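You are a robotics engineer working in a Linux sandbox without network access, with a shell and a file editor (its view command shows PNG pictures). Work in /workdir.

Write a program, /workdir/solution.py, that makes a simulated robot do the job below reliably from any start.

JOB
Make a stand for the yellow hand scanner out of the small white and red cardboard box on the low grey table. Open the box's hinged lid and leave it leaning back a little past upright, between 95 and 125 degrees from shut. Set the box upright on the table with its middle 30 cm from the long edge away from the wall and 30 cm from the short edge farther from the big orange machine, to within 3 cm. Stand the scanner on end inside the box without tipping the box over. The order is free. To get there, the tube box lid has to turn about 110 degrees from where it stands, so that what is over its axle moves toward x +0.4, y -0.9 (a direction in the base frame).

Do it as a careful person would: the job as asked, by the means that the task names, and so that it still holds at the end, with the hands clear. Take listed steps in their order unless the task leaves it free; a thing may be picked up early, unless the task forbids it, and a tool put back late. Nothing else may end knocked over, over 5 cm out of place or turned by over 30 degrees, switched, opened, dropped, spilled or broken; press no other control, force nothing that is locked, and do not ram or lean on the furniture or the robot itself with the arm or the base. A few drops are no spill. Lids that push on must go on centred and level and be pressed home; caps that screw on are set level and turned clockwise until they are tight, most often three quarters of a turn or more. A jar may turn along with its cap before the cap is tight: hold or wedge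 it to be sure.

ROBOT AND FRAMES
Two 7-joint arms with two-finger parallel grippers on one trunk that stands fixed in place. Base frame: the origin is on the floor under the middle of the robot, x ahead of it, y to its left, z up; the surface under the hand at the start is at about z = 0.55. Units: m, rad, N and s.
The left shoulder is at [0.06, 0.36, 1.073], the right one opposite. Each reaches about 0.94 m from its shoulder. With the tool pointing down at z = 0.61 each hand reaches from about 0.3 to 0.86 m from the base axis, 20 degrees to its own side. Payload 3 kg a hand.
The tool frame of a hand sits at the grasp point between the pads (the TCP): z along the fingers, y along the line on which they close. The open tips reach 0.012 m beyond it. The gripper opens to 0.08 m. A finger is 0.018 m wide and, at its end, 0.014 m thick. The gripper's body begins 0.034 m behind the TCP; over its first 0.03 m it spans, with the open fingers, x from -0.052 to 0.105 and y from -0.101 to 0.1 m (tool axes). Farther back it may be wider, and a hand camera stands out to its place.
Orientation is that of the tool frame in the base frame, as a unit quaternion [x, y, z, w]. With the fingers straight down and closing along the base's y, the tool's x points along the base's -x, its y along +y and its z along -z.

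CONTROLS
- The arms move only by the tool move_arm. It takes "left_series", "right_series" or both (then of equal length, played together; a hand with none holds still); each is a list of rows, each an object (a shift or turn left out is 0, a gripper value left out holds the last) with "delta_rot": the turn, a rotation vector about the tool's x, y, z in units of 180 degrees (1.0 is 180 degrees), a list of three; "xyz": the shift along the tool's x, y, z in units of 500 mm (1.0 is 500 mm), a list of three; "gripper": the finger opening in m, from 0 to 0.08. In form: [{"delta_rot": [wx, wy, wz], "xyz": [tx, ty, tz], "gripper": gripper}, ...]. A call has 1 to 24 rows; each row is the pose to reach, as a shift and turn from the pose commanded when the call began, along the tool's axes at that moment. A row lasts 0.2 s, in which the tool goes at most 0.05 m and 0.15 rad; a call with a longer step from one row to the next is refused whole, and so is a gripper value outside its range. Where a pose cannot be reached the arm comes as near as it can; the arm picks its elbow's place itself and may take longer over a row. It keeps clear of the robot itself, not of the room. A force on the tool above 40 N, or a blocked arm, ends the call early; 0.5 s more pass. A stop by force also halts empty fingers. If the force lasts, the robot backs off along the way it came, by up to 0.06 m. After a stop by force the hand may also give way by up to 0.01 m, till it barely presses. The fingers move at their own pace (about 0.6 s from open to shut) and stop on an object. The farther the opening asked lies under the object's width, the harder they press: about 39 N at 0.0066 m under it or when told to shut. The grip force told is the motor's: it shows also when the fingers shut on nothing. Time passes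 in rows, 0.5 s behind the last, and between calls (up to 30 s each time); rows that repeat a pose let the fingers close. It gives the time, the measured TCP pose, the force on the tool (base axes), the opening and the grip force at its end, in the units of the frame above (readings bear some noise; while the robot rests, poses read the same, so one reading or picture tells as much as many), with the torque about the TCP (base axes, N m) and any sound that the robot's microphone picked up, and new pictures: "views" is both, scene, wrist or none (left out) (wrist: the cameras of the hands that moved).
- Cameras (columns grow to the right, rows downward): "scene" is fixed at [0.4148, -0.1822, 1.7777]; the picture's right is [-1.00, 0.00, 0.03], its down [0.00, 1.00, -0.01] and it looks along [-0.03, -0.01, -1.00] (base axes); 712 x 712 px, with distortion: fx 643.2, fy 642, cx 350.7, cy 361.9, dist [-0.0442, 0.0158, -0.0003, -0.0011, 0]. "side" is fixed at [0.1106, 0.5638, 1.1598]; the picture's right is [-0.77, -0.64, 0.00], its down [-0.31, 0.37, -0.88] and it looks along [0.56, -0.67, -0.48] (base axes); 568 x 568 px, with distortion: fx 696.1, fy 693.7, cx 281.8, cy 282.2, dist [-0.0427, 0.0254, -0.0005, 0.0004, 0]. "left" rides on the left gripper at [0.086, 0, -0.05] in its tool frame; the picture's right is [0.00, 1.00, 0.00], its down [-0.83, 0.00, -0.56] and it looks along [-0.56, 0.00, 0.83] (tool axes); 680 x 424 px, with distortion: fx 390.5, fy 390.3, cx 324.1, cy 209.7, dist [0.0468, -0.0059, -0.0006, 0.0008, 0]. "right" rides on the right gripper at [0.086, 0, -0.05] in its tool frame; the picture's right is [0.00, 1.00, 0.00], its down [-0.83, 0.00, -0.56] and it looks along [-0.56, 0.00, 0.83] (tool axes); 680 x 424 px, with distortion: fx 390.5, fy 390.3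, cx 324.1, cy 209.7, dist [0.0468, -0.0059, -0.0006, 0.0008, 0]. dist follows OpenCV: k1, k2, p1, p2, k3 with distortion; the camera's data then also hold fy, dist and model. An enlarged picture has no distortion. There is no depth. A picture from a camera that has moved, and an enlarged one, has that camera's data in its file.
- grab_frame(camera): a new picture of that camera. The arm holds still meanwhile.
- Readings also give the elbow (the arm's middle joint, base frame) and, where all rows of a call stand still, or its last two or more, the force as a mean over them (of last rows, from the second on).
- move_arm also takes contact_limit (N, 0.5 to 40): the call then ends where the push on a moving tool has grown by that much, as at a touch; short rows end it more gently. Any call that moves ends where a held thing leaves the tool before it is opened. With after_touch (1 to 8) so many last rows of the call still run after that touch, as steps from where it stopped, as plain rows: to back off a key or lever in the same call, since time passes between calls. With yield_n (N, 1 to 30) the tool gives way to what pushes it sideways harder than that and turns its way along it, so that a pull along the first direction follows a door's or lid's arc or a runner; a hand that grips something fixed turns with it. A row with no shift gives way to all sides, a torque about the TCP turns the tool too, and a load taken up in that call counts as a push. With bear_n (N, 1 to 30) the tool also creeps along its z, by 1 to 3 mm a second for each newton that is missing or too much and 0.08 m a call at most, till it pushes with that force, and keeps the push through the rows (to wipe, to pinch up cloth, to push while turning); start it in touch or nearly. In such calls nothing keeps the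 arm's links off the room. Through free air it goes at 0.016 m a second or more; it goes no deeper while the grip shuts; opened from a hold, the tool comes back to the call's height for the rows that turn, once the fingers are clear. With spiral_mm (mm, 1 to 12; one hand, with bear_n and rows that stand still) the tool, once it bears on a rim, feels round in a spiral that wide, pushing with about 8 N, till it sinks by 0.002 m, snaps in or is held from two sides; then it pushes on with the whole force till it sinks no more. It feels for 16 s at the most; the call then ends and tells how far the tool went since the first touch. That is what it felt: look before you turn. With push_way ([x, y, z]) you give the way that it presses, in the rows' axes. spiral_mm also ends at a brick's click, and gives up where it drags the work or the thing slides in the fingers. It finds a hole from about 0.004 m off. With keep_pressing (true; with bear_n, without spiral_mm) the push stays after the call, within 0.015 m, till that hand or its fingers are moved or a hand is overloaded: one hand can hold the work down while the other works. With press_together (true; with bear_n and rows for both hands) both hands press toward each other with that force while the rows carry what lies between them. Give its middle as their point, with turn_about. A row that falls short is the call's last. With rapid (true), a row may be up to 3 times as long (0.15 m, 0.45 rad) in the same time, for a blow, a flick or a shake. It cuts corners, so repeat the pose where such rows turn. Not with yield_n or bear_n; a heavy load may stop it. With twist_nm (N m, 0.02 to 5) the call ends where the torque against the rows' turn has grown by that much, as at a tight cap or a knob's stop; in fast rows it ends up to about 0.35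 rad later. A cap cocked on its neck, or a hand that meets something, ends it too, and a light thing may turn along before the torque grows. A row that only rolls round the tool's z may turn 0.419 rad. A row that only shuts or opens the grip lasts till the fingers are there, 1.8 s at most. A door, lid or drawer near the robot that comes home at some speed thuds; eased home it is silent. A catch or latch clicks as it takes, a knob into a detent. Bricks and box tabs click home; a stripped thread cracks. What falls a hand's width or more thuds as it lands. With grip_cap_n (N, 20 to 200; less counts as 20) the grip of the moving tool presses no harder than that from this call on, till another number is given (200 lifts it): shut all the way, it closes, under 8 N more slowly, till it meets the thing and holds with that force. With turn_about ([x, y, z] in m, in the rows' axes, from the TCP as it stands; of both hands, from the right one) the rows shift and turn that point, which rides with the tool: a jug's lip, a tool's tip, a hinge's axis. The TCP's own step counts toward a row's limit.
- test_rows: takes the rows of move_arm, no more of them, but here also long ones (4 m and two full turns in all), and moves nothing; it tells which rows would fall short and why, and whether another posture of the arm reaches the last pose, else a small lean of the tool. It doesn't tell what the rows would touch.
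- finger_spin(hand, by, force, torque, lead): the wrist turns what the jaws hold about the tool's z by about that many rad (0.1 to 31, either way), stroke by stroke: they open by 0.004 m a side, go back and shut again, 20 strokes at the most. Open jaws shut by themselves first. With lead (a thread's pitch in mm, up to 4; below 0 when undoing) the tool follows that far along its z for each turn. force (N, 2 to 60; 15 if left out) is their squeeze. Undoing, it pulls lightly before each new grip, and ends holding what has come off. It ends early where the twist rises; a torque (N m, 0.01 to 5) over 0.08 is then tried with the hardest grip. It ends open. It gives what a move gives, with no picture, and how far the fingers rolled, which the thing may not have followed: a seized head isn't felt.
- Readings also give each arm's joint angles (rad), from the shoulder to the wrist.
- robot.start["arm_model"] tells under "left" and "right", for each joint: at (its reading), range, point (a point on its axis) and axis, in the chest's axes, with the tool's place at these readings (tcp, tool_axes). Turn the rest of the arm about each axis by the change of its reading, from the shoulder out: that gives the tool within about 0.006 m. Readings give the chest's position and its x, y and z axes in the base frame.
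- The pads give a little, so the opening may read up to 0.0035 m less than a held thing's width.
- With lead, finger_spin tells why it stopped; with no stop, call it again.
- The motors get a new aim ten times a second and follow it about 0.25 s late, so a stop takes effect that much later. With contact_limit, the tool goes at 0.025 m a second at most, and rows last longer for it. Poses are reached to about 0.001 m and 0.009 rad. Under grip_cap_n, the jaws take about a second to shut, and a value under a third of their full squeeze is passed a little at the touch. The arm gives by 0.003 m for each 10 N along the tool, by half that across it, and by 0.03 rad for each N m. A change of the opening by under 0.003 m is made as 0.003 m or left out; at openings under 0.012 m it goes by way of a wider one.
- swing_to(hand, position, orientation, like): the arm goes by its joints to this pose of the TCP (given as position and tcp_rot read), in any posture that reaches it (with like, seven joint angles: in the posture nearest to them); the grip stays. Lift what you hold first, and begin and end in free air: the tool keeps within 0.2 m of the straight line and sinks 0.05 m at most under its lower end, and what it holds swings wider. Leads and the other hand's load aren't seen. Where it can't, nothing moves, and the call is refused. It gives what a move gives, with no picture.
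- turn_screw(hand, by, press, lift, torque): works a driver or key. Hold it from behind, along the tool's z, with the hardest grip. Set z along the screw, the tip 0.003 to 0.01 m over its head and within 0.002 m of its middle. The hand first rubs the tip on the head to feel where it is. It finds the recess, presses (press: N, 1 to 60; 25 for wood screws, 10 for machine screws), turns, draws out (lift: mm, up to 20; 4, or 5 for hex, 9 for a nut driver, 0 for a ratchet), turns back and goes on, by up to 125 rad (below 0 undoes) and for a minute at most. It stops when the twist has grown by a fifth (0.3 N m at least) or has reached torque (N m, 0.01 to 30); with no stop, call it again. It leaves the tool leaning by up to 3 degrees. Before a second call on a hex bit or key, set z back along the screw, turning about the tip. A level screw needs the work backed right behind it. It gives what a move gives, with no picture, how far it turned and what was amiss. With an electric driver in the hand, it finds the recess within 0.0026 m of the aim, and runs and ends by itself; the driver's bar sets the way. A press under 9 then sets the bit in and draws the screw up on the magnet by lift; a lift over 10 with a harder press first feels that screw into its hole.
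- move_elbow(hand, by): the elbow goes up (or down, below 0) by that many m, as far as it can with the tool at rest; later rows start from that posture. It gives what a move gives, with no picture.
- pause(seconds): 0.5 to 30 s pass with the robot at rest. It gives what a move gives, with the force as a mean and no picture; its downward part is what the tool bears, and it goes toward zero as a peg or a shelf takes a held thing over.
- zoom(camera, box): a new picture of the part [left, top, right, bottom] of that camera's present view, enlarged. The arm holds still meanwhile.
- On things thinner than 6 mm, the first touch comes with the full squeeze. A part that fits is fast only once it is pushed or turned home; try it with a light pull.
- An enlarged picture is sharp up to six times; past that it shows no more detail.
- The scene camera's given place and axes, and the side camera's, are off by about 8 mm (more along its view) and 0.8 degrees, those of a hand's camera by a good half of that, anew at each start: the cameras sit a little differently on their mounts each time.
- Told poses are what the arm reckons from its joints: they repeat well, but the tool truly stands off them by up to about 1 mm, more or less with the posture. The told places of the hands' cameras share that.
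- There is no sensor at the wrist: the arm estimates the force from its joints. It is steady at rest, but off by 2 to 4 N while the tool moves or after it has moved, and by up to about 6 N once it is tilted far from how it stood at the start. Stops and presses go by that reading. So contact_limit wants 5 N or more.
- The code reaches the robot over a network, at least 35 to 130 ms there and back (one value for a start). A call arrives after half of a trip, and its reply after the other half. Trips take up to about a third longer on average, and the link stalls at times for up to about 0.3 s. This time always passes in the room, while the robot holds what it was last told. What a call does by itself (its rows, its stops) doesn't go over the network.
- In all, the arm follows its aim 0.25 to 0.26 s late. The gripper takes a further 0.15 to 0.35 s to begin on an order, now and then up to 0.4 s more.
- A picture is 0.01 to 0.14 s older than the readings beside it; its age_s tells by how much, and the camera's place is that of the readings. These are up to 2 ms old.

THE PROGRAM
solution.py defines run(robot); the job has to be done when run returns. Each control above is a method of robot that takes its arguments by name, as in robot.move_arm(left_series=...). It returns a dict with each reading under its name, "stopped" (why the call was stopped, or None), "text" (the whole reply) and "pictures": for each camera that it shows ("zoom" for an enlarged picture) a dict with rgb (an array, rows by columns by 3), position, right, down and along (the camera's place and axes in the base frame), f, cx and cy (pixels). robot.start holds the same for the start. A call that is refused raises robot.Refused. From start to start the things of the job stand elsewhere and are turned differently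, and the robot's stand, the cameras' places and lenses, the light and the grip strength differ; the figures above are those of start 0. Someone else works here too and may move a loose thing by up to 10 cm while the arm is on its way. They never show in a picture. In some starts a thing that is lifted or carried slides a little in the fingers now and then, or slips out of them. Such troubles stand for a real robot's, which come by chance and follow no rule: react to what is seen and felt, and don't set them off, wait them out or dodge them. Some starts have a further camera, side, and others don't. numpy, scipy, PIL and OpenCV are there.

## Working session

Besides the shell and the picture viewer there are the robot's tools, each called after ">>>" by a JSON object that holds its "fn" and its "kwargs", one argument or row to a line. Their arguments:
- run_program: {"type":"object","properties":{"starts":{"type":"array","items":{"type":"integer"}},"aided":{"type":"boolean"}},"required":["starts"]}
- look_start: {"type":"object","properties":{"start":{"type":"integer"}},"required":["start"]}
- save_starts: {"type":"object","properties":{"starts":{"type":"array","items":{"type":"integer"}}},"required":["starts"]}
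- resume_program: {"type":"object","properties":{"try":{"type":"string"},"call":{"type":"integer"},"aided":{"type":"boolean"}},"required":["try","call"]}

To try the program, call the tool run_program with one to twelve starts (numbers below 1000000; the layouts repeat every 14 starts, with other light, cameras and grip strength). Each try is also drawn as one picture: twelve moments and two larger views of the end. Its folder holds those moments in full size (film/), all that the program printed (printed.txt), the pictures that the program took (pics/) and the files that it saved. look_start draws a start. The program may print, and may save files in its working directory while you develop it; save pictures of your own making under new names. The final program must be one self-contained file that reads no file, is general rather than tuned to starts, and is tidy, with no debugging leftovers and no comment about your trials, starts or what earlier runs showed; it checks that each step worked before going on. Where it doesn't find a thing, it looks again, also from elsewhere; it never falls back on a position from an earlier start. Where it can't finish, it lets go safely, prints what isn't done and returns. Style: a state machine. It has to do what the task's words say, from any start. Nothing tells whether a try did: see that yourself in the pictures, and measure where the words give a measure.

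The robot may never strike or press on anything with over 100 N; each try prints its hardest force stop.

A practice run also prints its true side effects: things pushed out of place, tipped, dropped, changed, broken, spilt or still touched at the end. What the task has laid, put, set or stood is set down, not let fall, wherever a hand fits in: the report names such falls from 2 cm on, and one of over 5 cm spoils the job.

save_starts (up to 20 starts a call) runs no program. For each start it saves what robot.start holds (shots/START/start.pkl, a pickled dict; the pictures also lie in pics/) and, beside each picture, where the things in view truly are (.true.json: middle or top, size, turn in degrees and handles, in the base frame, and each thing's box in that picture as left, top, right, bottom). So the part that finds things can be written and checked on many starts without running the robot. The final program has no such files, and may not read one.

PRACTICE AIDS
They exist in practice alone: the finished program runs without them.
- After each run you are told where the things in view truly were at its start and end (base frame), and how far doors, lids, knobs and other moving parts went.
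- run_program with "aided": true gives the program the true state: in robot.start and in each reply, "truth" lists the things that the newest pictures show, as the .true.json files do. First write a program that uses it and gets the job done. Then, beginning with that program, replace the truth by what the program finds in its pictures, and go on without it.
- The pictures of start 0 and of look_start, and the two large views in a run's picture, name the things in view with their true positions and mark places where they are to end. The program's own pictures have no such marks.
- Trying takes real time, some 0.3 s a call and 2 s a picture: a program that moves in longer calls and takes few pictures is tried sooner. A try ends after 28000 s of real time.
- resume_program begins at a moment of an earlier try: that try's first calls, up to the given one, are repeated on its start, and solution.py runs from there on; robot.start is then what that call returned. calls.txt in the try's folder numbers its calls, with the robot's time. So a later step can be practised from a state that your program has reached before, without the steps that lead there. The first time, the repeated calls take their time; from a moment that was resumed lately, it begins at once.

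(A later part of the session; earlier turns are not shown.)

```bash
cd /workdir && cat src/d_vision2.py src/e_vision3.py src/f_kin.py
```

```text
def outline(pixels):
    """The sides of the hull round these pixels, as outward normals and offsets."""
    hull = pixels[cv2.convexHull(pixels.astype(np.float32), returnPoints=False)[:, 0]]
    sides = np.roll(hull, -1, 0) - hull
    normals = sides[:, ::-1] * [1, -1] / (np.linalg.norm(sides, axis=1, keepdims=True) + 1e-9)
    return normals, (normals * hull).sum(1)


def outside(view, points, pixels):
    """How far each pixel lies outside the outline of the points (below 0: inside)."""
    normals, offsets = outline(view.pixels(points))
    return (pixels @ normals.T - offsets).max(1)


def hull_mask(view, pixels):
    mask = np.zeros(view.rgb.shape[:2], np.uint8)
    hull = cv2.convexHull(np.clip(pixels, -5000, 5000).round().astype(np.int32))
    return cv2.fillConvexPoly(mask, hull, 1) > 0


def yellowness(view):
    red, green, blue = np.moveaxis(blur(view.rgb, 0.7), 2, 0)
    return (green - blue) / (green + blue + 12) * (red > 0.95 * green) * (red < 1.7 * green)


def yellow_patches(view):
    """The masks of all that has the handle's colour, each with its highlights filled in."""
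    depth, red = yellowness(view), blur(view.rgb[..., 0], 0.7)
    cores = cv2.morphologyEx((depth > 0.27).astype(np.uint8), cv2.MORPH_OPEN, np.ones((3, 3)))
    count, labels, stats, _ = cv2.connectedComponentsWithStats(cv2.dilate(cores, np.ones((5, 5))))
    patches = []
    for k in range(1, count):
        if stats[k, cv2.CC_STAT_AREA] > 300:
            yellow = (labels == k) & (depth > 0.21)
            bright = red > 0.9 * np.median(red[yellow])
            patches.append(yellow | bright & hull_mask(view, np.argwhere(yellow)[:, ::-1]))
    return patches


def border_of(view, mask):
    contours, _ = cv2.findContours(mask.astype(np.uint8), cv2.RETR_LIST, cv2.CHAIN_APPROX_NONE)
    pixels = np.vstack([c[:, 0] for c in contours]).astype(float)
    pixels = pixels[view.shows(pixels, 10)]
    return pixels[::len(pixels) // 250 + 1]


Sight = namedtuple("Sight", "view mask border")


def border_errors(sight, scanner):
    """How far, in m, the yellow's border lies from where that scanner would have it."""
    view, _, border = sight
    eye = scanner.local(view.pose.p)
    off = outside(view, scanner.carry(HANDLE), border)
    if eye[2] > BUTTON[:, 2].min():
        off = np.maximum(off, -outside(view, scanner.carry(BUTTON), border))
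    if eye[0] > HEAD[:, 0].min():
        off = np.maximum(off, -outside(view, scanner.carry(HEAD), border))
    return off / view.scale(scanner.p)


def fit_scanner(sights, scanner, moves):
    """Fit the scanner to the sights by the six-vectors in `moves`, in its own axes."""
    for loss_scale in (0.004, 0.001):
        def errors(x):
            moved = scanner.nudged(x @ moves)
            return np.concatenate([border_errors(sight, moved) for sight in sights]) / loss_scale

        scanner = scanner.nudged(minimise(errors, np.ones(len(moves)), 1.0, "cauchy") @ moves)
    return scanner


def painted(view, points):
    return hull_mask(view, view.pixels(points))


def handle_shape(view, scanner):
    """The mask of where that scanner would show yellow."""
    handle, eye = painted(view, scanner.carry(HANDLE)), scanner.local(view.pose.p)
    if eye[2] > BUTTON[:, 2].min():
        handle &= ~painted(view, scanner.carry(BUTTON))
    if eye[0] > HEAD[:, 0].min():
        handle &= ~painted(view, scanner.carry(HEAD))
    return handle


def head_outline(sight, scanner):
    """The share of the outline of that scanner's head along which the picture has an edge."""
    view, mask, _ = sight
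    middle = view.pixels(scanner.carry(HEAD_MIDDLE))
    normals, offsets = outline(view.pixels(scanner.carry(HEAD)) - middle)
    ways = heading(ALL_ROUND)[:, :2]
    rim = ways / (ways @ normals.T / offsets).max(1, keepdims=True)
    pixels = middle + np.linspace(0.8, 1.2, 9)[:, None, None] * rim
    light = np.log(sample(blur(view.rgb, 0.8), pixels).mean(2) + 12)
    clear = view.shows(pixels) & (sample(mask.astype(np.float32), pixels) == 0)
    return np.mean(np.tanh(np.ptp(light, axis=0) / 0.3) * clear.all(0))


def scanner_match(sight, scanner):
    """About 1 if the yellow covers just the handle and a head shows where the head should be."""
    handle = handle_shape(sight.view, scanner)
    overlap = (handle & sight.mask).sum() / (handle | sight.mask).sum()
    return overlap + 0.12 * (head_outline(sight, scanner) - 0.5)


def resting(axes, handle_place):
    """The scanner with these axes on the table, its handle's middle over that place."""
    middle = np.array([*(handle_place - axes @ HANDLE_MIDDLE)[:2], TABLE_Z])
    return Pose(middle - UP * (HEAD @ axes[2]).min(), axes)


def table_moves(scanner):
    """Sliding and turning on the table, as six-vectors in the scanner's axes."""
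    moves = np.zeros((3, 6))
    moves[:2, :3], moves[2, 3:] = 0.001 * scanner.R[:2], 0.02 * scanner.R[2]
    return moves


FREE_MOVES = np.diag([0.001] * 3 + [0.02] * 3)


def scanner_sights(view, place, reach):
    """The yellow patches of about the handle's size within reach of the place, largest first."""
    sights = []
    for mask in yellow_patches(view):
        pixels = np.argwhere(mask)[:, ::-1]
        off = np.linalg.norm(view.on_level(pixels.mean(0), place[2]) - place)
        area = len(pixels) / view.scale(place) ** 2
        border = border_of(view, mask)
        if off < reach and 0.0006 < area < 0.009 and len(border) > 30:
            sights.append((area, Sight(view, mask, border)))
    return [sight for _, sight in sorted(sights, key=lambda pair: -pair[0])]


def resting_guesses(sight):
    """The scanner under that patch: lying on any side either way round, or on its head."""
    pixels = np.argwhere(sight.mask)[:, ::-1]
    spots = sight.view.on_level(pixels, TABLE_Z + 0.02)
    along = azimuth(np.linalg.eigh(np.cov(spots[:, :2].T))[1][:, 1])
    high = sight.view.on_level(pixels.mean(0), TABLE_Z + 0.105)
    return ([resting(turn(UP * (along + end)) @ turn([roll * DEG, 0, 0]), spots.mean(0))
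             for roll in (0, 90, 180, 270) for end in (0, np.pi)]
            + [resting(turn(UP * yaw * DEG) @ turn([0, 90 * DEG, 0]), high) for yaw in range(0, 360, 45)])


def best_scanner(sights, guesses, moves_of):
    """The best of the guesses once each is fitted to the sights, and its match."""
    fits = [fit_scanner(sights, guess, moves_of(guess)) for guess in guesses]
    matches = [np.mean([scanner_match(sight, fit) for sight in sights]) for fit in fits]
    best = np.argmax([match + 0.02 * (fit.R[2, 2] > 0.9) for fit, match in zip(fits, matches)])
    return fits[best], matches[best]


def find_scanner(view, place, reach):
    """Seek the scanner at rest on the table near the place: its pose, match and sight."""
    found = [(*best_scanner([sight], resting_guesses(sight), table_moves), sight)
             for sight in scanner_sights(view, place, reach)]
    return max(found, key=lambda one: one[1], default=(None, 0.0, None))


def find_grasp(view, tool, grasp):
    """The grasp that the hand's own picture shows, and the share of the handle that is yellow.

    The scanner can slide and turn between the pads; a sideways shift is only the camera's error.
    Glare hides some of the yellow, so the handle's edges count as well.
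    """
    yellow = yellowness(view) > 0.21
    light = np.log(blur(view.rgb, 1.0) + 12)
    edges = np.tanh(np.linalg.norm(np.roll(light, 2, 1) - np.roll(light, -2, 1), axis=2) / 0.4)

    def shape(slip):
        return handle_shape(view, tool.nudged([*slip[:3], 0, slip[3], 0]) @ grasp.inverse())

    def score(slip):
        inside = shape(slip)
        return (np.sum(1.5 * yellow[inside] - 0.5) + 25 * edges[inside != np.roll(inside, 1, 1)].sum()
                - 1e5 * np.linalg.norm(slip[:3]))

    slip = max(np.array(list(product((0, -0.012, 0.012), [0], (0, -0.012, 0.012, 0.024),
                                     np.arange(-90, 31, 10) * DEG))), key=score)
    steps = np.array(list(product((0, -1, 1), repeat=4))) * [0.004, 0.001, 0.004, 4 * DEG]
    for _ in range(10):
        better = max((near for near in slip + steps if abs(near[1]) < 0.0041), key=score)
        slip, steps = better, steps / (2 if np.all(better == slip) else 1)
    change = BASE.nudged([slip[0], 0, slip[2], 0, slip[3], 0])
    return grasp @ change.inverse(), yellow[shape(slip)].mean()


def likeness(earlier, later, points, balls):
    """How alike two pictures from one place show what lies round the points, 1 at the most.

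    What the balls hide is left out; None if that is nearly all.
    """
    region = cv2.dilate(painted(later, points).astype(np.uint8), np.ones((9, 9)))
    whole = region.sum()
    for ball in balls:
        if later.pose.local(ball[:3])[2] > 0.1:
            cv2.circle(region, later.pixels(ball[:3]).round().astype(int).tolist(),
                       round(1.2 * ball[3] * later.scale(ball[:3])), 0, -1)
    if region.sum() <= 0.2 * whole:
        return None
    details = [(np.log(blur(view.rgb, 1.2) + 12) - np.log(blur(view.rgb, 4) + 12))[region > 0].ravel()
               for view in (earlier, later)]
    return unit(details[0]) @ unit(details[1])


def tones(rgb):
    """Lightness and two hues, scaled so that a step of 1 sets another surface off from the table."""
    red, green, blue = np.moveaxis(np.log(rgb + 12), 2, 0)
    return np.dstack([green / 0.5, (red - green) / 0.12, (green - blue) / 0.10])


def edge_scores(plan, shown, grey, span):
    """For each cell of a plan: is it the end of a table edge that runs `span` cells along its row?

    The first array is for a table on the side of the later rows, the second for the other side.
    """
    step = np.linalg.norm(np.roll(plan, 1, 0) - np.roll(plan, -1, 0), axis=2)
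    step = np.tanh(step) * np.roll(shown, 3, 0) * np.roll(shown, -3, 0)
    is_table = np.exp(-0.5 * np.sum((plan - grey) ** 2, axis=2))
    sums = [np.cumsum(step * np.roll(is_table, side, 0), axis=1) for side in (-3, 3)]
    return [s[:, span:] - s[:, :-span] for s in sums]


def find_table(view, guess, reach, yaws, cell):
    """The table's frame and how much of its near and left edges is seen, in m.

    The frame lies at the corner between the long edge away from the wall and the short edge
    away from the machine, with x toward the wall and y to the left.
    """
    margin, deep, long = (round(v / cell) for v in (reach + 0.02, TABLE_DEPTH, TABLE_LENGTH))
    rows, columns = np.mgrid[-margin:deep + margin, -margin:long + margin]
    grid = np.dstack([rows, -columns, 0 * rows]) * cell
    image = blur(view.rgb, 1.0)
    best = (-1.0, guess, 0.0)
    for yaw in yaws:
        frame = guess.nudged([0, 0, 0, 0, 0, yaw])
        pixels = view.pixels(frame.carry(grid))
        plan, shown = tones(sample(image, pixels)), view.shows(pixels)
        inner = shown & (np.abs(rows / deep - 0.5) < 0.4) & (np.abs(columns / long - 0.35) < 0.25)
        if not inner.any():
            continue
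        grey = np.median(plan[inner], axis=0)
        near, far = edge_scores(plan, shown, grey, long)
        left, right = edge_scores(plan.swapaxes(0, 1), shown.T, grey, deep)
        loose = np.ones((round(0.012 / cell) + 1, 1), np.uint8)
        near, far = near[:-deep], cv2.dilate(far[deep:], loose)
        left, right = left[:-long].T, cv2.dilate(right[long:], loose).T
        score = near + left + far + right
        at = np.unravel_index(score.argmax(), score.shape)
        if score[at] > best[0]:
            best = score[at], Pose(frame.carry(grid[at]), frame.R), cell * min(near[at], left[at])
    return best[1:]


# --------------------------------------------------------------------------
# Reach and room
# --------------------------------------------------------------------------

# Balls that cover the right arm with all joints at 0: link, place from the shoulder, radius.
LINK_BALLS = np.array([
    (2, 0, 0, 0.2, 0.07), (3, 0.083, 0.045, 0.316, 0.07), (3, 0.083, -0.045, 0.316, 0.07),
    (3, 0.01, 0, 0.41, 0.07), (4, 0, 0.01, 0.49, 0.07), (4, 0, 0.07, 0.57, 0.055),
    (4, 0, 0.085, 0.635, 0.055), (4, 0, 0.075, 0.7, 0.065), (5, 0, 0, 0.7, 0.07),
    (5, -0.088, 0, 0.668, 0.06), (5, -0.088, 0, 0.73, 0.06), (6, -0.088, 0, 0.78, 0.05),
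    (6, -0.088, 0.06, 0.785, 0.035), (6, -0.088, -0.06, 0.785, 0.035)])
# Balls in the tool's axes: the gripper's body with its camera, and the open fingers.
HAND_BALLS = np.array([(0, y, -0.06, 0.029) for y in (-0.078, -0.04, 0, 0.04, 0.078)]
                      + [(0.089, 0, -0.055, 0.024), (0.05, 0, -0.065, 0.018),
                         (-0.038, 0, -0.066, 0.022)])
FINGER_BALLS = np.array([(0, y, z, 0.01) for y in (-0.045, 0.045) for z in (0.002, -0.02)])
NO_BALLS = np.zeros((0, 4))
FINGER_TIP = 0.012
WRIST_FOLD = 2.5


def matrix(pose):
    return np.vstack([np.column_stack([pose.R, pose.p]), [0, 0, 0, 1]])


class Chain:
    """An arm's kinematics; the methods take many postures at once."""

    def __init__(self, start, hand):
        model = start["arm_model"][hand]
        chest = Pose(np.array(start["chest position"]), np.array(start["chest axes"]).T)
        self.at = np.array(model["at"])
        self.low, self.high = np.array(model["range"]).T
        self.high[5] = WRIST_FOLD
        self.points = chest.carry(model["point"])
        self.axes = np.array([unit(chest.R @ axis) for axis in model["axis"]])
        self.twists = np.zeros((7, 4, 4))
        self.twists[:, :3, :3] = np.cross(np.eye(3), self.axes[:, None])
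        self.twists[:, :3, 3] = np.cross(self.points, self.axes)
        tool = chest @ Pose(np.array(model["tcp"]), np.array(model["tool_axes"]).T)
        self.tool = matrix(Pose(tool.p, turn(turn_vector(tool.R))))
        self.ball_links = LINK_BALLS[:, 0].astype(int)
        straight = self.points[0] + LINK_BALLS[:, 1:4] * [1, -1 if hand == "left" else 1, 1]
        undo = np.linalg.inv(self.links(np.zeros((1, 7)))[0, self.ball_links])
        self.ball_places = undo[..., :3] @ straight[..., None] + undo[..., 3:]
        self.random = np.random.default_rng(0)
        self.seeds = self.random.uniform([-0.8, 0, -1, 1, -1.2, 0, -3.4],
                                         [1.5, 1.2, 1, 2.6, 1.2, 1.8, 1.9], (32, 7))

    def links(self, postures):
        angles = (postures - self.at)[..., None, None]
        frames = (np.eye(4) + np.sin(angles) * self.twists
                  + (1 - np.cos(angles)) * (self.twists @ self.twists))
        for j in range(1, 7):
            frames[:, j] = frames[:, j - 1] @ frames[:, j]
        return frames

    def pose(self, posture):
        tool = self.links(posture[None])[0, 6] @ self.tool
        return Pose(tool[:3, 3], tool[:3, :3])

    def step(self, postures, pose):
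        """The postures after the least joint motion toward the pose, and how far off they were."""
        frames = self.links(postures)
        tool = frames[:, 6] @ self.tool
        axes = (frames[..., :3, :3] @ self.axes[..., None])[..., 0]
        points = (frames[..., :3, :3] @ self.points[..., None])[..., 0] + frames[..., :3, 3]
        slopes = np.concatenate([np.cross(axes, tool[:, None, :3, 3] - points), axes], 2)
        twist = np.cross(tool[:, :3, :3].swapaxes(1, 2), pose.R.T).sum(1) / 2
        errors = np.hstack([pose.p - tool[:, :3, 3], twist])
        normal = slopes.swapaxes(1, 2) @ slopes + 1e-4 * np.eye(6)
        change = (slopes @ np.linalg.solve(normal, errors[..., None]))[..., 0]
        change /= np.maximum(1, np.abs(change).max(1, keepdims=True) / 0.5)
        return postures + change, np.abs(tool - matrix(pose)).max((1, 2))

    def postures(self, pose, present):
        """Various postures that reach the pose."""
        postures = np.vstack([present, self.seeds])
        for _ in range(24):
            postures, miss = self.step(postures, pose)
            postures = np.clip(postures, self.low + 0.1, self.high - 0.1)
        return postures[miss < 0.001]

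    def balls(self, postures, on_tool):
        """For each posture the arm's balls and these in the tool's axes, as rows x, y, z, radius."""
        frames = self.links(postures)
        tool = frames[:, 6] @ self.tool
        places = np.concatenate([(frames[:, self.ball_links] @ self.ball_places)[..., :3, 0],
                                 on_tool[:, :3] @ tool[:, :3, :3].swapaxes(1, 2)
                                 + tool[:, None, :3, 3]], 1)
        radii = np.append(LINK_BALLS[:, 4], on_tool[:, 3])
        return np.dstack([places, np.broadcast_to(radii, places.shape[:2])])


def block(frame, low, high):
    """An obstacle between two corners in that frame: its middle's pose, half sizes and rounding."""
    low, high = np.array(low, float), np.array(high, float)
    return Pose(frame.carry((low + high) / 2), frame.R), (high - low) / 2, 0.0


def clearance(balls, obstacles):
    """How far each ball is from the nearest obstacle."""
    each = [np.linalg.norm(np.maximum(np.abs(pose.local(balls[..., :3])) - half, 0), axis=-1) - radius
            for pose, half, radius in obstacles]
    return np.min(each, axis=0) - balls[..., 3]


AHEAD = Pose(np.array([0.3, 0.2, TABLE_Z]), np.eye(3))
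TABLE_TOP = block(BASE, (-2, -2, 0), (2, 2, TABLE_Z))
TRAVEL_FLOOR = block(BASE, (-2, -2, 0), (2, 2, TRAVEL_Z))


def inland(table, points):
    """How far the points lie inside the table's edges."""
    x, y, _ = np.moveaxis(table.local(points), -1, 0)
    return np.min([x, -y, TABLE_DEPTH - x], axis=0)


def furniture(table):
    """The wall, the cartons on the table's end by the machine, and the robot's own stand."""
    return [block(table, (TABLE_DEPTH - 0.015, -2, -1), (2, 2, 2)),
            block(table, (0.405, -1.2, 0), (TABLE_DEPTH, -0.58, 0.38)),
            block(table, (0.405, -1.2, 0.38), (TABLE_DEPTH, -0.555, 0.59)),
            block(table.nudged([0.12, -0.655, 0, 0, 0, -12 * DEG]), (-0.09, -0.125, 0), (0.09, 0.125, 0.08)),
            block(BASE, (-0.3, -0.6, 0), (0.17, 0.6, 0.75)),
            *(block(BASE, (-0.1, y - 0.08, 0), (0.14, y + 0.08, 1.1)) for y in (-0.36, 0.36))]


def box_blocks(box):
    """The four walls and the lid."""
    x, y = BOX_DEPTH / 2, BOX_WIDTH / 2
    walls = [((x, -y), (x, y)), ((-x, -y), (-x, y)), ((-x, y), (x, y)), ((-x, -y), (x, -y))]
    return ([block(box.foot, (*a, 0), (*b, BOX_HEIGHT)) for a, b in walls]
            + [block(box.lid_at(box.lid), (0, -y, 0), (LID_LENGTH, y, CARD))])


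def scanner_blocks(scanner):
    return [block(scanner, points.min(0), points.max(0)) for points in (HANDLE, HEAD)]


BOX_BALLS = np.array([(x, y, 0.03, 0.04) for x in (-0.028, 0.028) for y in (-0.028, 0.028)]
                     + [(-0.08, y, 0.17, 0.035) for y in (-0.035, 0.035)])
SCANNER_BALLS = np.array([(x, 0, -0.003, 0.02) for x in (-0.062, -0.035, -0.008, 0.02)]
                         + [(0.062, y, 0, 0.021) for y in (-0.014, 0.014)])


def carried(pose, balls):
    return np.column_stack([pose.carry(balls[:, :3]), balls[:, 3]])


def gaps(poses, balls, obstacles):
    """For each pose of the tool, how near these balls on it come to an obstacle."""
    return clearance(np.array([carried(pose, balls) for pose in poses]), obstacles).min(1)


def fill(start, poses, step, swing):
    """Poses from the start through the given ones, at most `step` m and `swing` rad apart."""
    filled = []
    for a, b in zip([start, *poses], poses):
        spin = turn_vector(a.R.T @ b.R)
        n = int(max(np.linalg.norm(b.p - a.p) / step, np.linalg.norm(spin) / swing)) + 1
        filled += [Pose(a.p + (b.p - a.p) * k / n, a.R @ turn(spin * k / n)) for k in range(1, n + 1)]
    return filled


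def raised(pose, load=NO_BALLS):
    """Straight above the pose, with the hand and its load higher than the things on the table."""
    balls = carried(pose, np.vstack([HAND_BALLS, FINGER_BALLS, load]))
    return pose.shifted(UP * max(TRAVEL_Z + 0.02 - (balls[:, 2] - balls[:, 3]).min(), 0))


def retreat(pose, away):
    """The way out from the pose: first by the shift `away`, then up."""
    return [pose.shifted(away), raised(pose.shifted(away))]


@dataclass
class Route:
    """The tool's poses for one deed, and the shift that frees the hand after it.

    `load` covers what the hand holds during the work, in the tool's axes.
    """

    approach: list
    work: list = field(default_factory=list)
    away: np.ndarray = None
    load: np.ndarray = field(default_factory=NO_BALLS.copy)


def rate_route(chain, present, route, obstacles):
    """The cost of the best posture to begin the route in, and that posture; infinite if none does."""
    poses = route.approach[:1] + fill(route.approach[0], route.approach[1:], 0.03, 0.15)
    loaded = fill(poses[-1], route.work, 0.015, 0.15)
    poses += loaded
    if route.away is not None:
        poses += fill(poses[-1], retreat(poses[-1], route.away), 0.03, 0.15)
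    tight = min(gaps(poses, HAND_BALLS, [TABLE_TOP, *obstacles]).min(),
                gaps(poses, FINGER_BALLS, obstacles).min())
    if len(route.load):
        # A load that is close to something already may stay as close, but come no closer.
        gap = gaps(loaded, route.load, obstacles)
        tight = min(tight, gap.min() + max(0.008 - gap[0], 0))
    if tight < 0.004:
        return np.inf, None
    trail = chain.postures(poses[0], present)[None]
    for pose in poses[1:]:
        postures, miss = chain.step(chain.step(trail[-1], pose)[0], pose)
        sound = (miss < 0.03) & (np.minimum(postures - chain.low, chain.high - postures).min(1) > 0.05)
        trail = np.concatenate([trail, postures[None]])[:, sound]
        if not sound.any():
            break
    if not trail.size:
        return np.inf, None
    room = clearance(chain.balls(trail.reshape(-1, 7), NO_BALLS), [TABLE_TOP, *obstacles])
    room = room.reshape(*trail.shape[:2], -1).min((0, 2))
    slack = np.minimum(trail - chain.low, chain.high - trail).min((0, 2))
    jerk = np.abs(np.diff(trail, axis=0)).max((0, 2), initial=0)
    cost = (np.where(room > 0.004, 40 * np.maximum(0.04 - room, 0), np.inf)
            + 40 * max(0.015 - tight, 0) + 4 * np.maximum(0.4 - slack, 0)
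            + 3 * np.maximum(jerk - 0.25, 0) + 3 * np.maximum(0.8 - trail[..., 3].min(0), 0)
            + 0.15 * np.mean(trail[..., 2] ** 2 + 0.5 * trail[..., 4] ** 2, axis=0)
            + 0.05 * np.linalg.norm(trail[0] - present, axis=1))
    return cost.min(), trail[0, cost.argmin()]


def joint_way(chain, start, end, obstacles, load, table):
    """Postures that lead clear of the obstacles from start to end, or None.

    A load keeps over the table if it can, in case it slips out of the fingers.
    """
    on_tool = np.vstack([HAND_BALLS, FINGER_BALLS, load])

    def measures(postures):
        balls = chain.balls(postures, on_tool)
        over = inland(table, balls[:, -len(load):, :3]).min() if len(load) else 1.0
        return np.array([clearance(balls, [obstacle]).min() for obstacle in obstacles]), over

    least_room, least_over = measures(np.array([start, end]))
    spreads = np.linspace(0, 0.7, 200)[:, None]
    vias = np.clip((start + end) / 2 + spreads * chain.random.normal(size=(200, 7)),
                   chain.low + 0.1, chain.high - 0.1)
    best, best_over = None, -np.inf
    for via in vias:
        room, over = measures(np.vstack([np.linspace(start, via, 15), np.linspace(via, end, 15)]))
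        if over > best_over and np.all(room > np.minimum(least_room, 0.02) - 0.004):
            best, best_over = via, over
            if over > min(least_over, 0.06) - 0.01:
                break
    if best is None:
        return None
    return [posture for a, b in ((start, best), (best, end))
            for posture in np.linspace(a, b, int(np.abs(b - a).max() / 0.8) + 2)[1:]]
```

```bash
cd /workdir && cat src/g_routes.py src/h_arm.py; cat dev/t_sim.py dev/fault.py dev/ed.py
```

```text
# --------------------------------------------------------------------------
# Routes
# --------------------------------------------------------------------------

# The fingertip's distance from the hinge over the lid's angle: it begins at the lip and slides in.
LID_ARC = (np.array([-5, 0, 10, 25, 55, 90]) * DEG, (0.106, 0.106, 0.1045, 0.101, 0.099, 0.093))

# Where the fingers can pinch a wall, in the box's axes, and on which side the camera then is.
PINCHES = [((0.012, BOX_WIDTH / 2 - CARD / 2), 0), ((0.012, CARD / 2 - BOX_WIDTH / 2), 0),
           ((BOX_DEPTH / 2 - CARD / 2, 0), np.pi / 2), ((BOX_DEPTH / 2 - CARD / 2, 0), -np.pi / 2)]

# The camera's side and the hand's tilt for grasps that can stand the scanner, or only move it.
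STANDING_GRASPS = [(0, tilt) for tilt in (32, 45, 22, 15, 8)]
MOVING_GRASPS = [(0, 22), (0, 45), (0, 8), (0, -6), (180, 20), (180, 6), (180, -6)]


def tool_axes(side, lean):
    """Fingers down with the camera on that side, then their tips leaning toward it."""
    return turn(UP * side) @ np.diag([1.0, -1.0, -1.0]) @ turn([0, lean, 0])


def looking(camera, target, distance, side, lean, aside=0.0):
    """The tool's pose in which its camera looks at the target, or that far beside it."""
    axes = tool_axes(side, lean)
    place = target - axes @ (distance * camera.R[:, 2] + camera.p + [0, aside, 0])
    return raised(Pose(place, axes))


def lid_route(box, tilt, camera_in_front):
    """The fingertips get under the lid's lip, or behind a lid too far open, and swing it."""
    opening = box.lid < LID_GOAL
    axes = (tool_axes(box.facing, -tilt) if camera_in_front
            else tool_axes(box.facing + np.pi, tilt))
    tip = axes @ [0.009 if opening != camera_in_front else -0.009, 0, 0.005]

    def at(angle, radius):
        return Pose(box.lid_at(angle).carry([radius, 0, 0]) - tip, axes)

    if box.lid < 10 * DEG:
        first = -5 * DEG
        beside = at(first, BOX_DEPTH + 0.02)
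        approach = [beside.shifted(UP * 0.06), beside]
    else:
        first = box.lid + (-14 if opening else 14) * DEG
        approach = [at(first, LID_LENGTH + 0.06), at(first, LID_LENGTH + 0.02)]
    last = LID_GOAL + 0.04 * (LID_GOAL - box.lid)  # The light box gives way a little.
    angles = np.linspace(first, last, int(abs(last - first) / (5 * DEG)) + 2)
    return Route([raised(approach[0]), *approach], [at(a, np.interp(a, *LID_ARC)) for a in angles],
                 heading(box.facing) * (0.025 if opening else -0.025))


def drag_route(box, place, side, lean):
    """Press on the shut lid with the open fingertips and slide the box to the place."""
    press = Pose(box.foot.p + UP * (BOX_HEIGHT + CARD + FINGER_TIP), tool_axes(side, lean))
    hover = press.shifted(UP * (0.012 + LID_LENGTH * np.sin(box.lid)))
    return Route([raised(hover), hover, press], [press.shifted(place - box.foot.p)],
                 np.zeros(3), carried(press.inverse() @ box.foot, BOX_BALLS[:4]))


def box_route(box, place, spin, pinch, lift):
    """Pinch a wall from above, carry the box low over the table to the place and turn it."""
    grasp = Pose(np.array([*pinch[0], BOX_HEIGHT - 0.012]), tool_axes(pinch[1], 0))
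    change = np.array([place[0] - box.x, place[1] - box.y, spin, 0])
    low = [box.plus(change * share).foot @ grasp for share in np.linspace(0, 1, 13)]
    return Route([raised(low[0]), low[0].shifted(UP * 0.035), low[0]],
                 [pose.shifted(UP * lift) for pose in low] + low[-1:],
                 np.zeros(3), carried(grasp.inverse(), BOX_BALLS))


def scanner_grasp(roll, side, tilt):
    """The tool in the scanner's axes: on the handle's end, with the camera toward the head at side 0."""
    return (Pose(HANDLE_MIDDLE * [0, 0, 1], turn([roll, 0, 0]))
            @ Pose(np.array([0.025 - SCANNER_LENGTH / 2, 0, 0.002]), tool_axes(side, tilt)))


def pick_route(scanner, box, grasp):
    """Come onto the handle's end and lift the scanner off the table, or out of the box."""
    pick = scanner @ grasp
    hover = pick.shifted(0.02 * UP - 0.035 * pick.R[:, 2])
    lifted = pick.shifted(UP * (BOX_HEIGHT + 0.035 if holds(box, scanner) else 0.04))
    return Route([raised(hover), hover, pick], [lifted], None, carried(grasp.inverse(), SCANNER_BALLS))


def placed(grasp, place, side, pitch):
    """The held scanner at the place: its head to that side at pitch 0, down at 90 degrees."""
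    axes = tool_axes(side, np.arctan2(grasp.R[0, 2], grasp.R[0, 0]) - pitch) @ grasp.R.T
    return resting(axes, place).shifted(UP * (place[2] - TABLE_Z))


def stand_route(box, grasp, forward, side):
    """Bring the scanner over the rim from the box's front and lower it onto its head."""
    side += box.facing
    down = placed(grasp, box.foot.carry([forward, 0, CARD]), side, np.pi / 2) @ grasp
    over = down.shifted(UP * (BOX_HEIGHT + 0.02))
    return Route([over.shifted(heading(side) * 0.07)], [over, down],
                 -0.05 * down.R[:, 2], carried(grasp.inverse(), SCANNER_BALLS))


def lay_route(grasp, place, side, pitch):
    """Put the scanner on the table from above."""
    down = placed(grasp, place, side, pitch) @ grasp
    load = carried(grasp.inverse(), SCANNER_BALLS)
    return Route([raised(down, load)], [down], -0.03 * down.R[:, 2], load)


# --------------------------------------------------------------------------
# The arms
# --------------------------------------------------------------------------

class Setback(Exception):
    """A step did not go as meant."""


class Arm:
    """One arm with its gripper and its camera."""

    def __init__(self, robot, hand):
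        self.robot, self.hand = robot, hand
        self.chain = Chain(robot.start, hand)
        self.aim = BASE
        self.read(robot.start)
        self.camera = self.pose.inverse() @ View(robot.start["pictures"][hand]).told
        self.mount = None
        self.outward = 1 if hand == "left" else -1
        self.home = Pose(np.array([0.40, 0.5 * self.outward, 1.0]),
                         tool_axes(108 * DEG * self.outward, -10 * DEG))
        self.home_joints = self.joints

    def read(self, reply):
        """Take the readings; where the tool stayed off its aim, the robot goes on from the tool."""
        self.pose = Pose(np.array(reply[f"{self.hand}_position"]),
                         Rotation.from_quat(reply[f"{self.hand}_tcp_rot"]).as_matrix())
        self.joints = np.array(reply[f"{self.hand}_joint angles"])
        self.width = reply[f"{self.hand}_grip_width"]
        shift, spin = self.pose.gap(self.aim)
        if reply.get("stopped") or shift > 0.002 or spin > 0.012:
            self.aim = self.pose
        return not reply.get("stopped") and shift < 0.006 and spin < 0.06

    def play(self, poses, grip=None, **options):
        rows = []
        for pose in poses:
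            step = self.aim.inverse() @ pose
            rows.append({"xyz": (step.p / 0.5).tolist(), "delta_rot": (turn_vector(step.R) / np.pi).tolist()})
            if grip is not None:
                rows[-1]["gripper"] = grip
        reply = self.robot.move_arm(**{f"{self.hand}_series": rows}, **options)
        self.aim = poses[-1]
        return self.read(reply)

    def follow(self, poses, step=0.03, **options):
        """Move the tool through the poses, `step` m a row; False if it stopped or fell short."""
        poses = fill(self.aim, poses, step, min(0.12, 6 * step))
        return all(self.play(poses[k:k + 24], **options) for k in range(0, len(poses), 24))

    def grip(self, opening, **options):
        self.play([self.aim], opening, **options)

    def swing(self, pose, posture):
        reply = self.robot.swing_to(hand=self.hand, position=pose.p.tolist(), like=posture.tolist(),
                                    orientation=Rotation.from_matrix(pose.R).as_quat().tolist())
        self.aim = pose
        return self.read(reply)

    def look(self):
        picture = self.robot.grab_frame(camera=self.hand)["pictures"][self.hand]
        return View(picture, np.zeros(6) if self.mount is None else self.mount)

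    def balls(self, load=NO_BALLS):
        return self.chain.balls(self.joints[None], np.vstack([HAND_BALLS, FINGER_BALLS, load]))[0]

    def has_scanner(self):
        return 0.022 < self.width < 0.045

    def obstacles(self):
        """Itself at home, as the other arm must see it."""
        return [(Pose(ball[:3], np.eye(3)), np.zeros(3), ball[3] + 0.02)
                for ball in self.chain.balls(self.home_joints[None], HAND_BALLS)[0]]


@dataclass
class Plan:
    """One way to do a deed: which arm, from which posture, and with which of the options."""

    cost: float = np.inf
    arm: Arm = None
    posture: np.ndarray = None
    route: Route = None
    option: tuple = ()

    def __bool__(self):
        return bool(self.cost < np.inf)

    def __lt__(self, other):
        return self.cost < other.cost


def require(condition, trouble):
    if not condition:
        raise Setback(trouble)


import sys, time, pickle; sys.path.insert(0,'dev')
import numpy as np
exec(open('dev/t_plan2.py').read().split("if __name__")[0])
def simulate(j,limit=9):
    seq=[]
    for _ in range(limit):
        un=j.undone()
        state,plan=next(((s,p) for s,p in j.ways_on(un[0]) if p),(None,None))
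        if not plan: return seq+['STUCK:'+un[0].name]
        j.arm=plan.arm; tag=state.name.split('_')[0]+'-'+plan.arm.hand[0]+'%.1f'%plan.cost
        if state is State.DRAG_BOX: j.box=Box(*plan.option[0][:2],j.box.facing,0.)
        elif state is State.OPEN_LID:
            p=j.box.foot.carry([-0.017,0,0]); j.box=Box(*p[:2],j.box.facing,LID_GOAL); tag+='t%d'%round(plan.option[0]/DEG)
        elif state is State.MOVE_BOX: j.box=Box(*plan.option[0][:2],j.box.facing+plan.option[1],j.box.lid)
        elif state is State.STAND_SCANNER: return seq+[tag]
        elif state is State.LAY_SCANNER_ASIDE:
            g,=plan.option; lay=j.plan_lay(j.box,plan.arm,g); j.scanner=lay.route.work[0]@g.inverse()
            if g.R[0,0]<0: tag+='rev'
        else: tag=globals()['apply'](j,state,plan,tag)
        seq.append(tag)
    return seq+['LOOP']
def free(j,what):
    sb=carried(j.scanner,SCANNER_BALLS); sb[:,3]-=0.004
    if inland(j.table,j.scanner.p)<0.02 or inland(j.table,j.box.foot.p)<0.05: return False
    if clearance(sb,furniture(j.table)+box_blocks(j.box)).min()<0 or holds(j.box,j.scanner): return False
    return gaps([j.box.foot],BOX_BALLS[:4],furniture(j.table))[0]>0
FIN={}
def case(kind,k):
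    rng=np.random.default_rng([k,len(kind)]); i=k%14
    while True:
        j=mk(i); d=rng.uniform(0.05,0.1)*heading(rng.uniform(0,7))
        if kind=='box': j.box=j.box.plus([d[0],d[1],rng.uniform(-.15,.15),0])
        else:
            if i not in FIN:
                j.box=replace(j.box,lid=LID_GOAL); p=j.plan_box_to_goal()
                FIN[i]=Box(*j.goal[:2],j.box.facing+p.option[1],LID_GOAL) if p else Box(*j.goal[:2],-1.9,LID_GOAL)
            j.box=FIN[i]
            if kind=='shift': j.scanner=Pose(j.scanner.p+d,turn(UP*rng.uniform(-.15,.15))@j.scanner.R)
            else:
                t=rng.uniform(0,1.3).clip(0,1); p=j.scanner.p*(1-t)+t*j.box.foot.carry([0.08,0,0])+rng.normal(size=3)*0.08
                j.scanner=resting(turn(UP*rng.uniform(0,7))@turn([rng.integers(4)*np.pi/2,0,0]),p)
        if free(j,kind): return j
if __name__=='__main__':
    kind=sys.argv[1]
    for k in eval(sys.argv[2]):
        j=case(kind,k); s,b=j.scanner,j.box; t=time.time(); seq=simulate(j)
        print(k,'sc',j.table.local(s.p)[:2].round(2),'%.0f'%(azimuth(s.R[:,0])/DEG),'z%.0f'%s.R[2,2],'box',j.table.local(b.foot.p)[:2].round(2),'%.0f'%(wrap(b.facing)/DEG),'tx%.2f'%j.table.p[0],*seq,'%.0fs'%(time.time()-t),flush=True)


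# ======== fault injection: one drop of the scanner ========
_F = dict(done=False, n=0)
_rng = np.random.default_rng()
_F['when'] = _rng.choice(['swing', 'swing', 'front', 'over', 'over', 'over'])
_F['k'] = _rng.integers(1, 5)
def _drop(arm):
    _F['done'] = True; print('FAULT drop', _F['when'], _F['k'], arm.pose.p)
    arm.grip(0.045); arm.grip(0.0)
_sw = Arm.swing
def _swing(self, *a):
    r = _sw(self, *a)
    if _JOB[0].grasp is not None and not _F['done'] and _F['when'] == 'swing':
        _F['n'] += 1
        if _F['n'] >= _F['k']: _drop(self); return False
    return r
Arm.swing = _swing
_cg = Job.check_grasp
def _check(self):
    _F['c'] = _F.get('c', 0) + 1
    if not _F['done'] and _F['c'] == dict(swing=2, front=2, over=3)[_F['when']]: _drop(self.arm)
    return _cg(self)
Job.check_grasp = _check
def sub(path, old, new):
    s=open(path).read(); assert s.count(old)==1,(path,old,s.count(old)); open(path,'w').write(s.replace(old,new))
def between(path, a, b, new):
    s=open(path).read(); i=s.index(a); j=s.index(b,i); open(path,'w').write(s[:i]+new+s[j:])
A,B,C,D,E,F,G,H,J=['/workdir/src/'+n+'.py' for n in 'a_head b_things c_vision d_vision2 e_vision3 f_kin g_routes h_arm i_job'.split()]
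```

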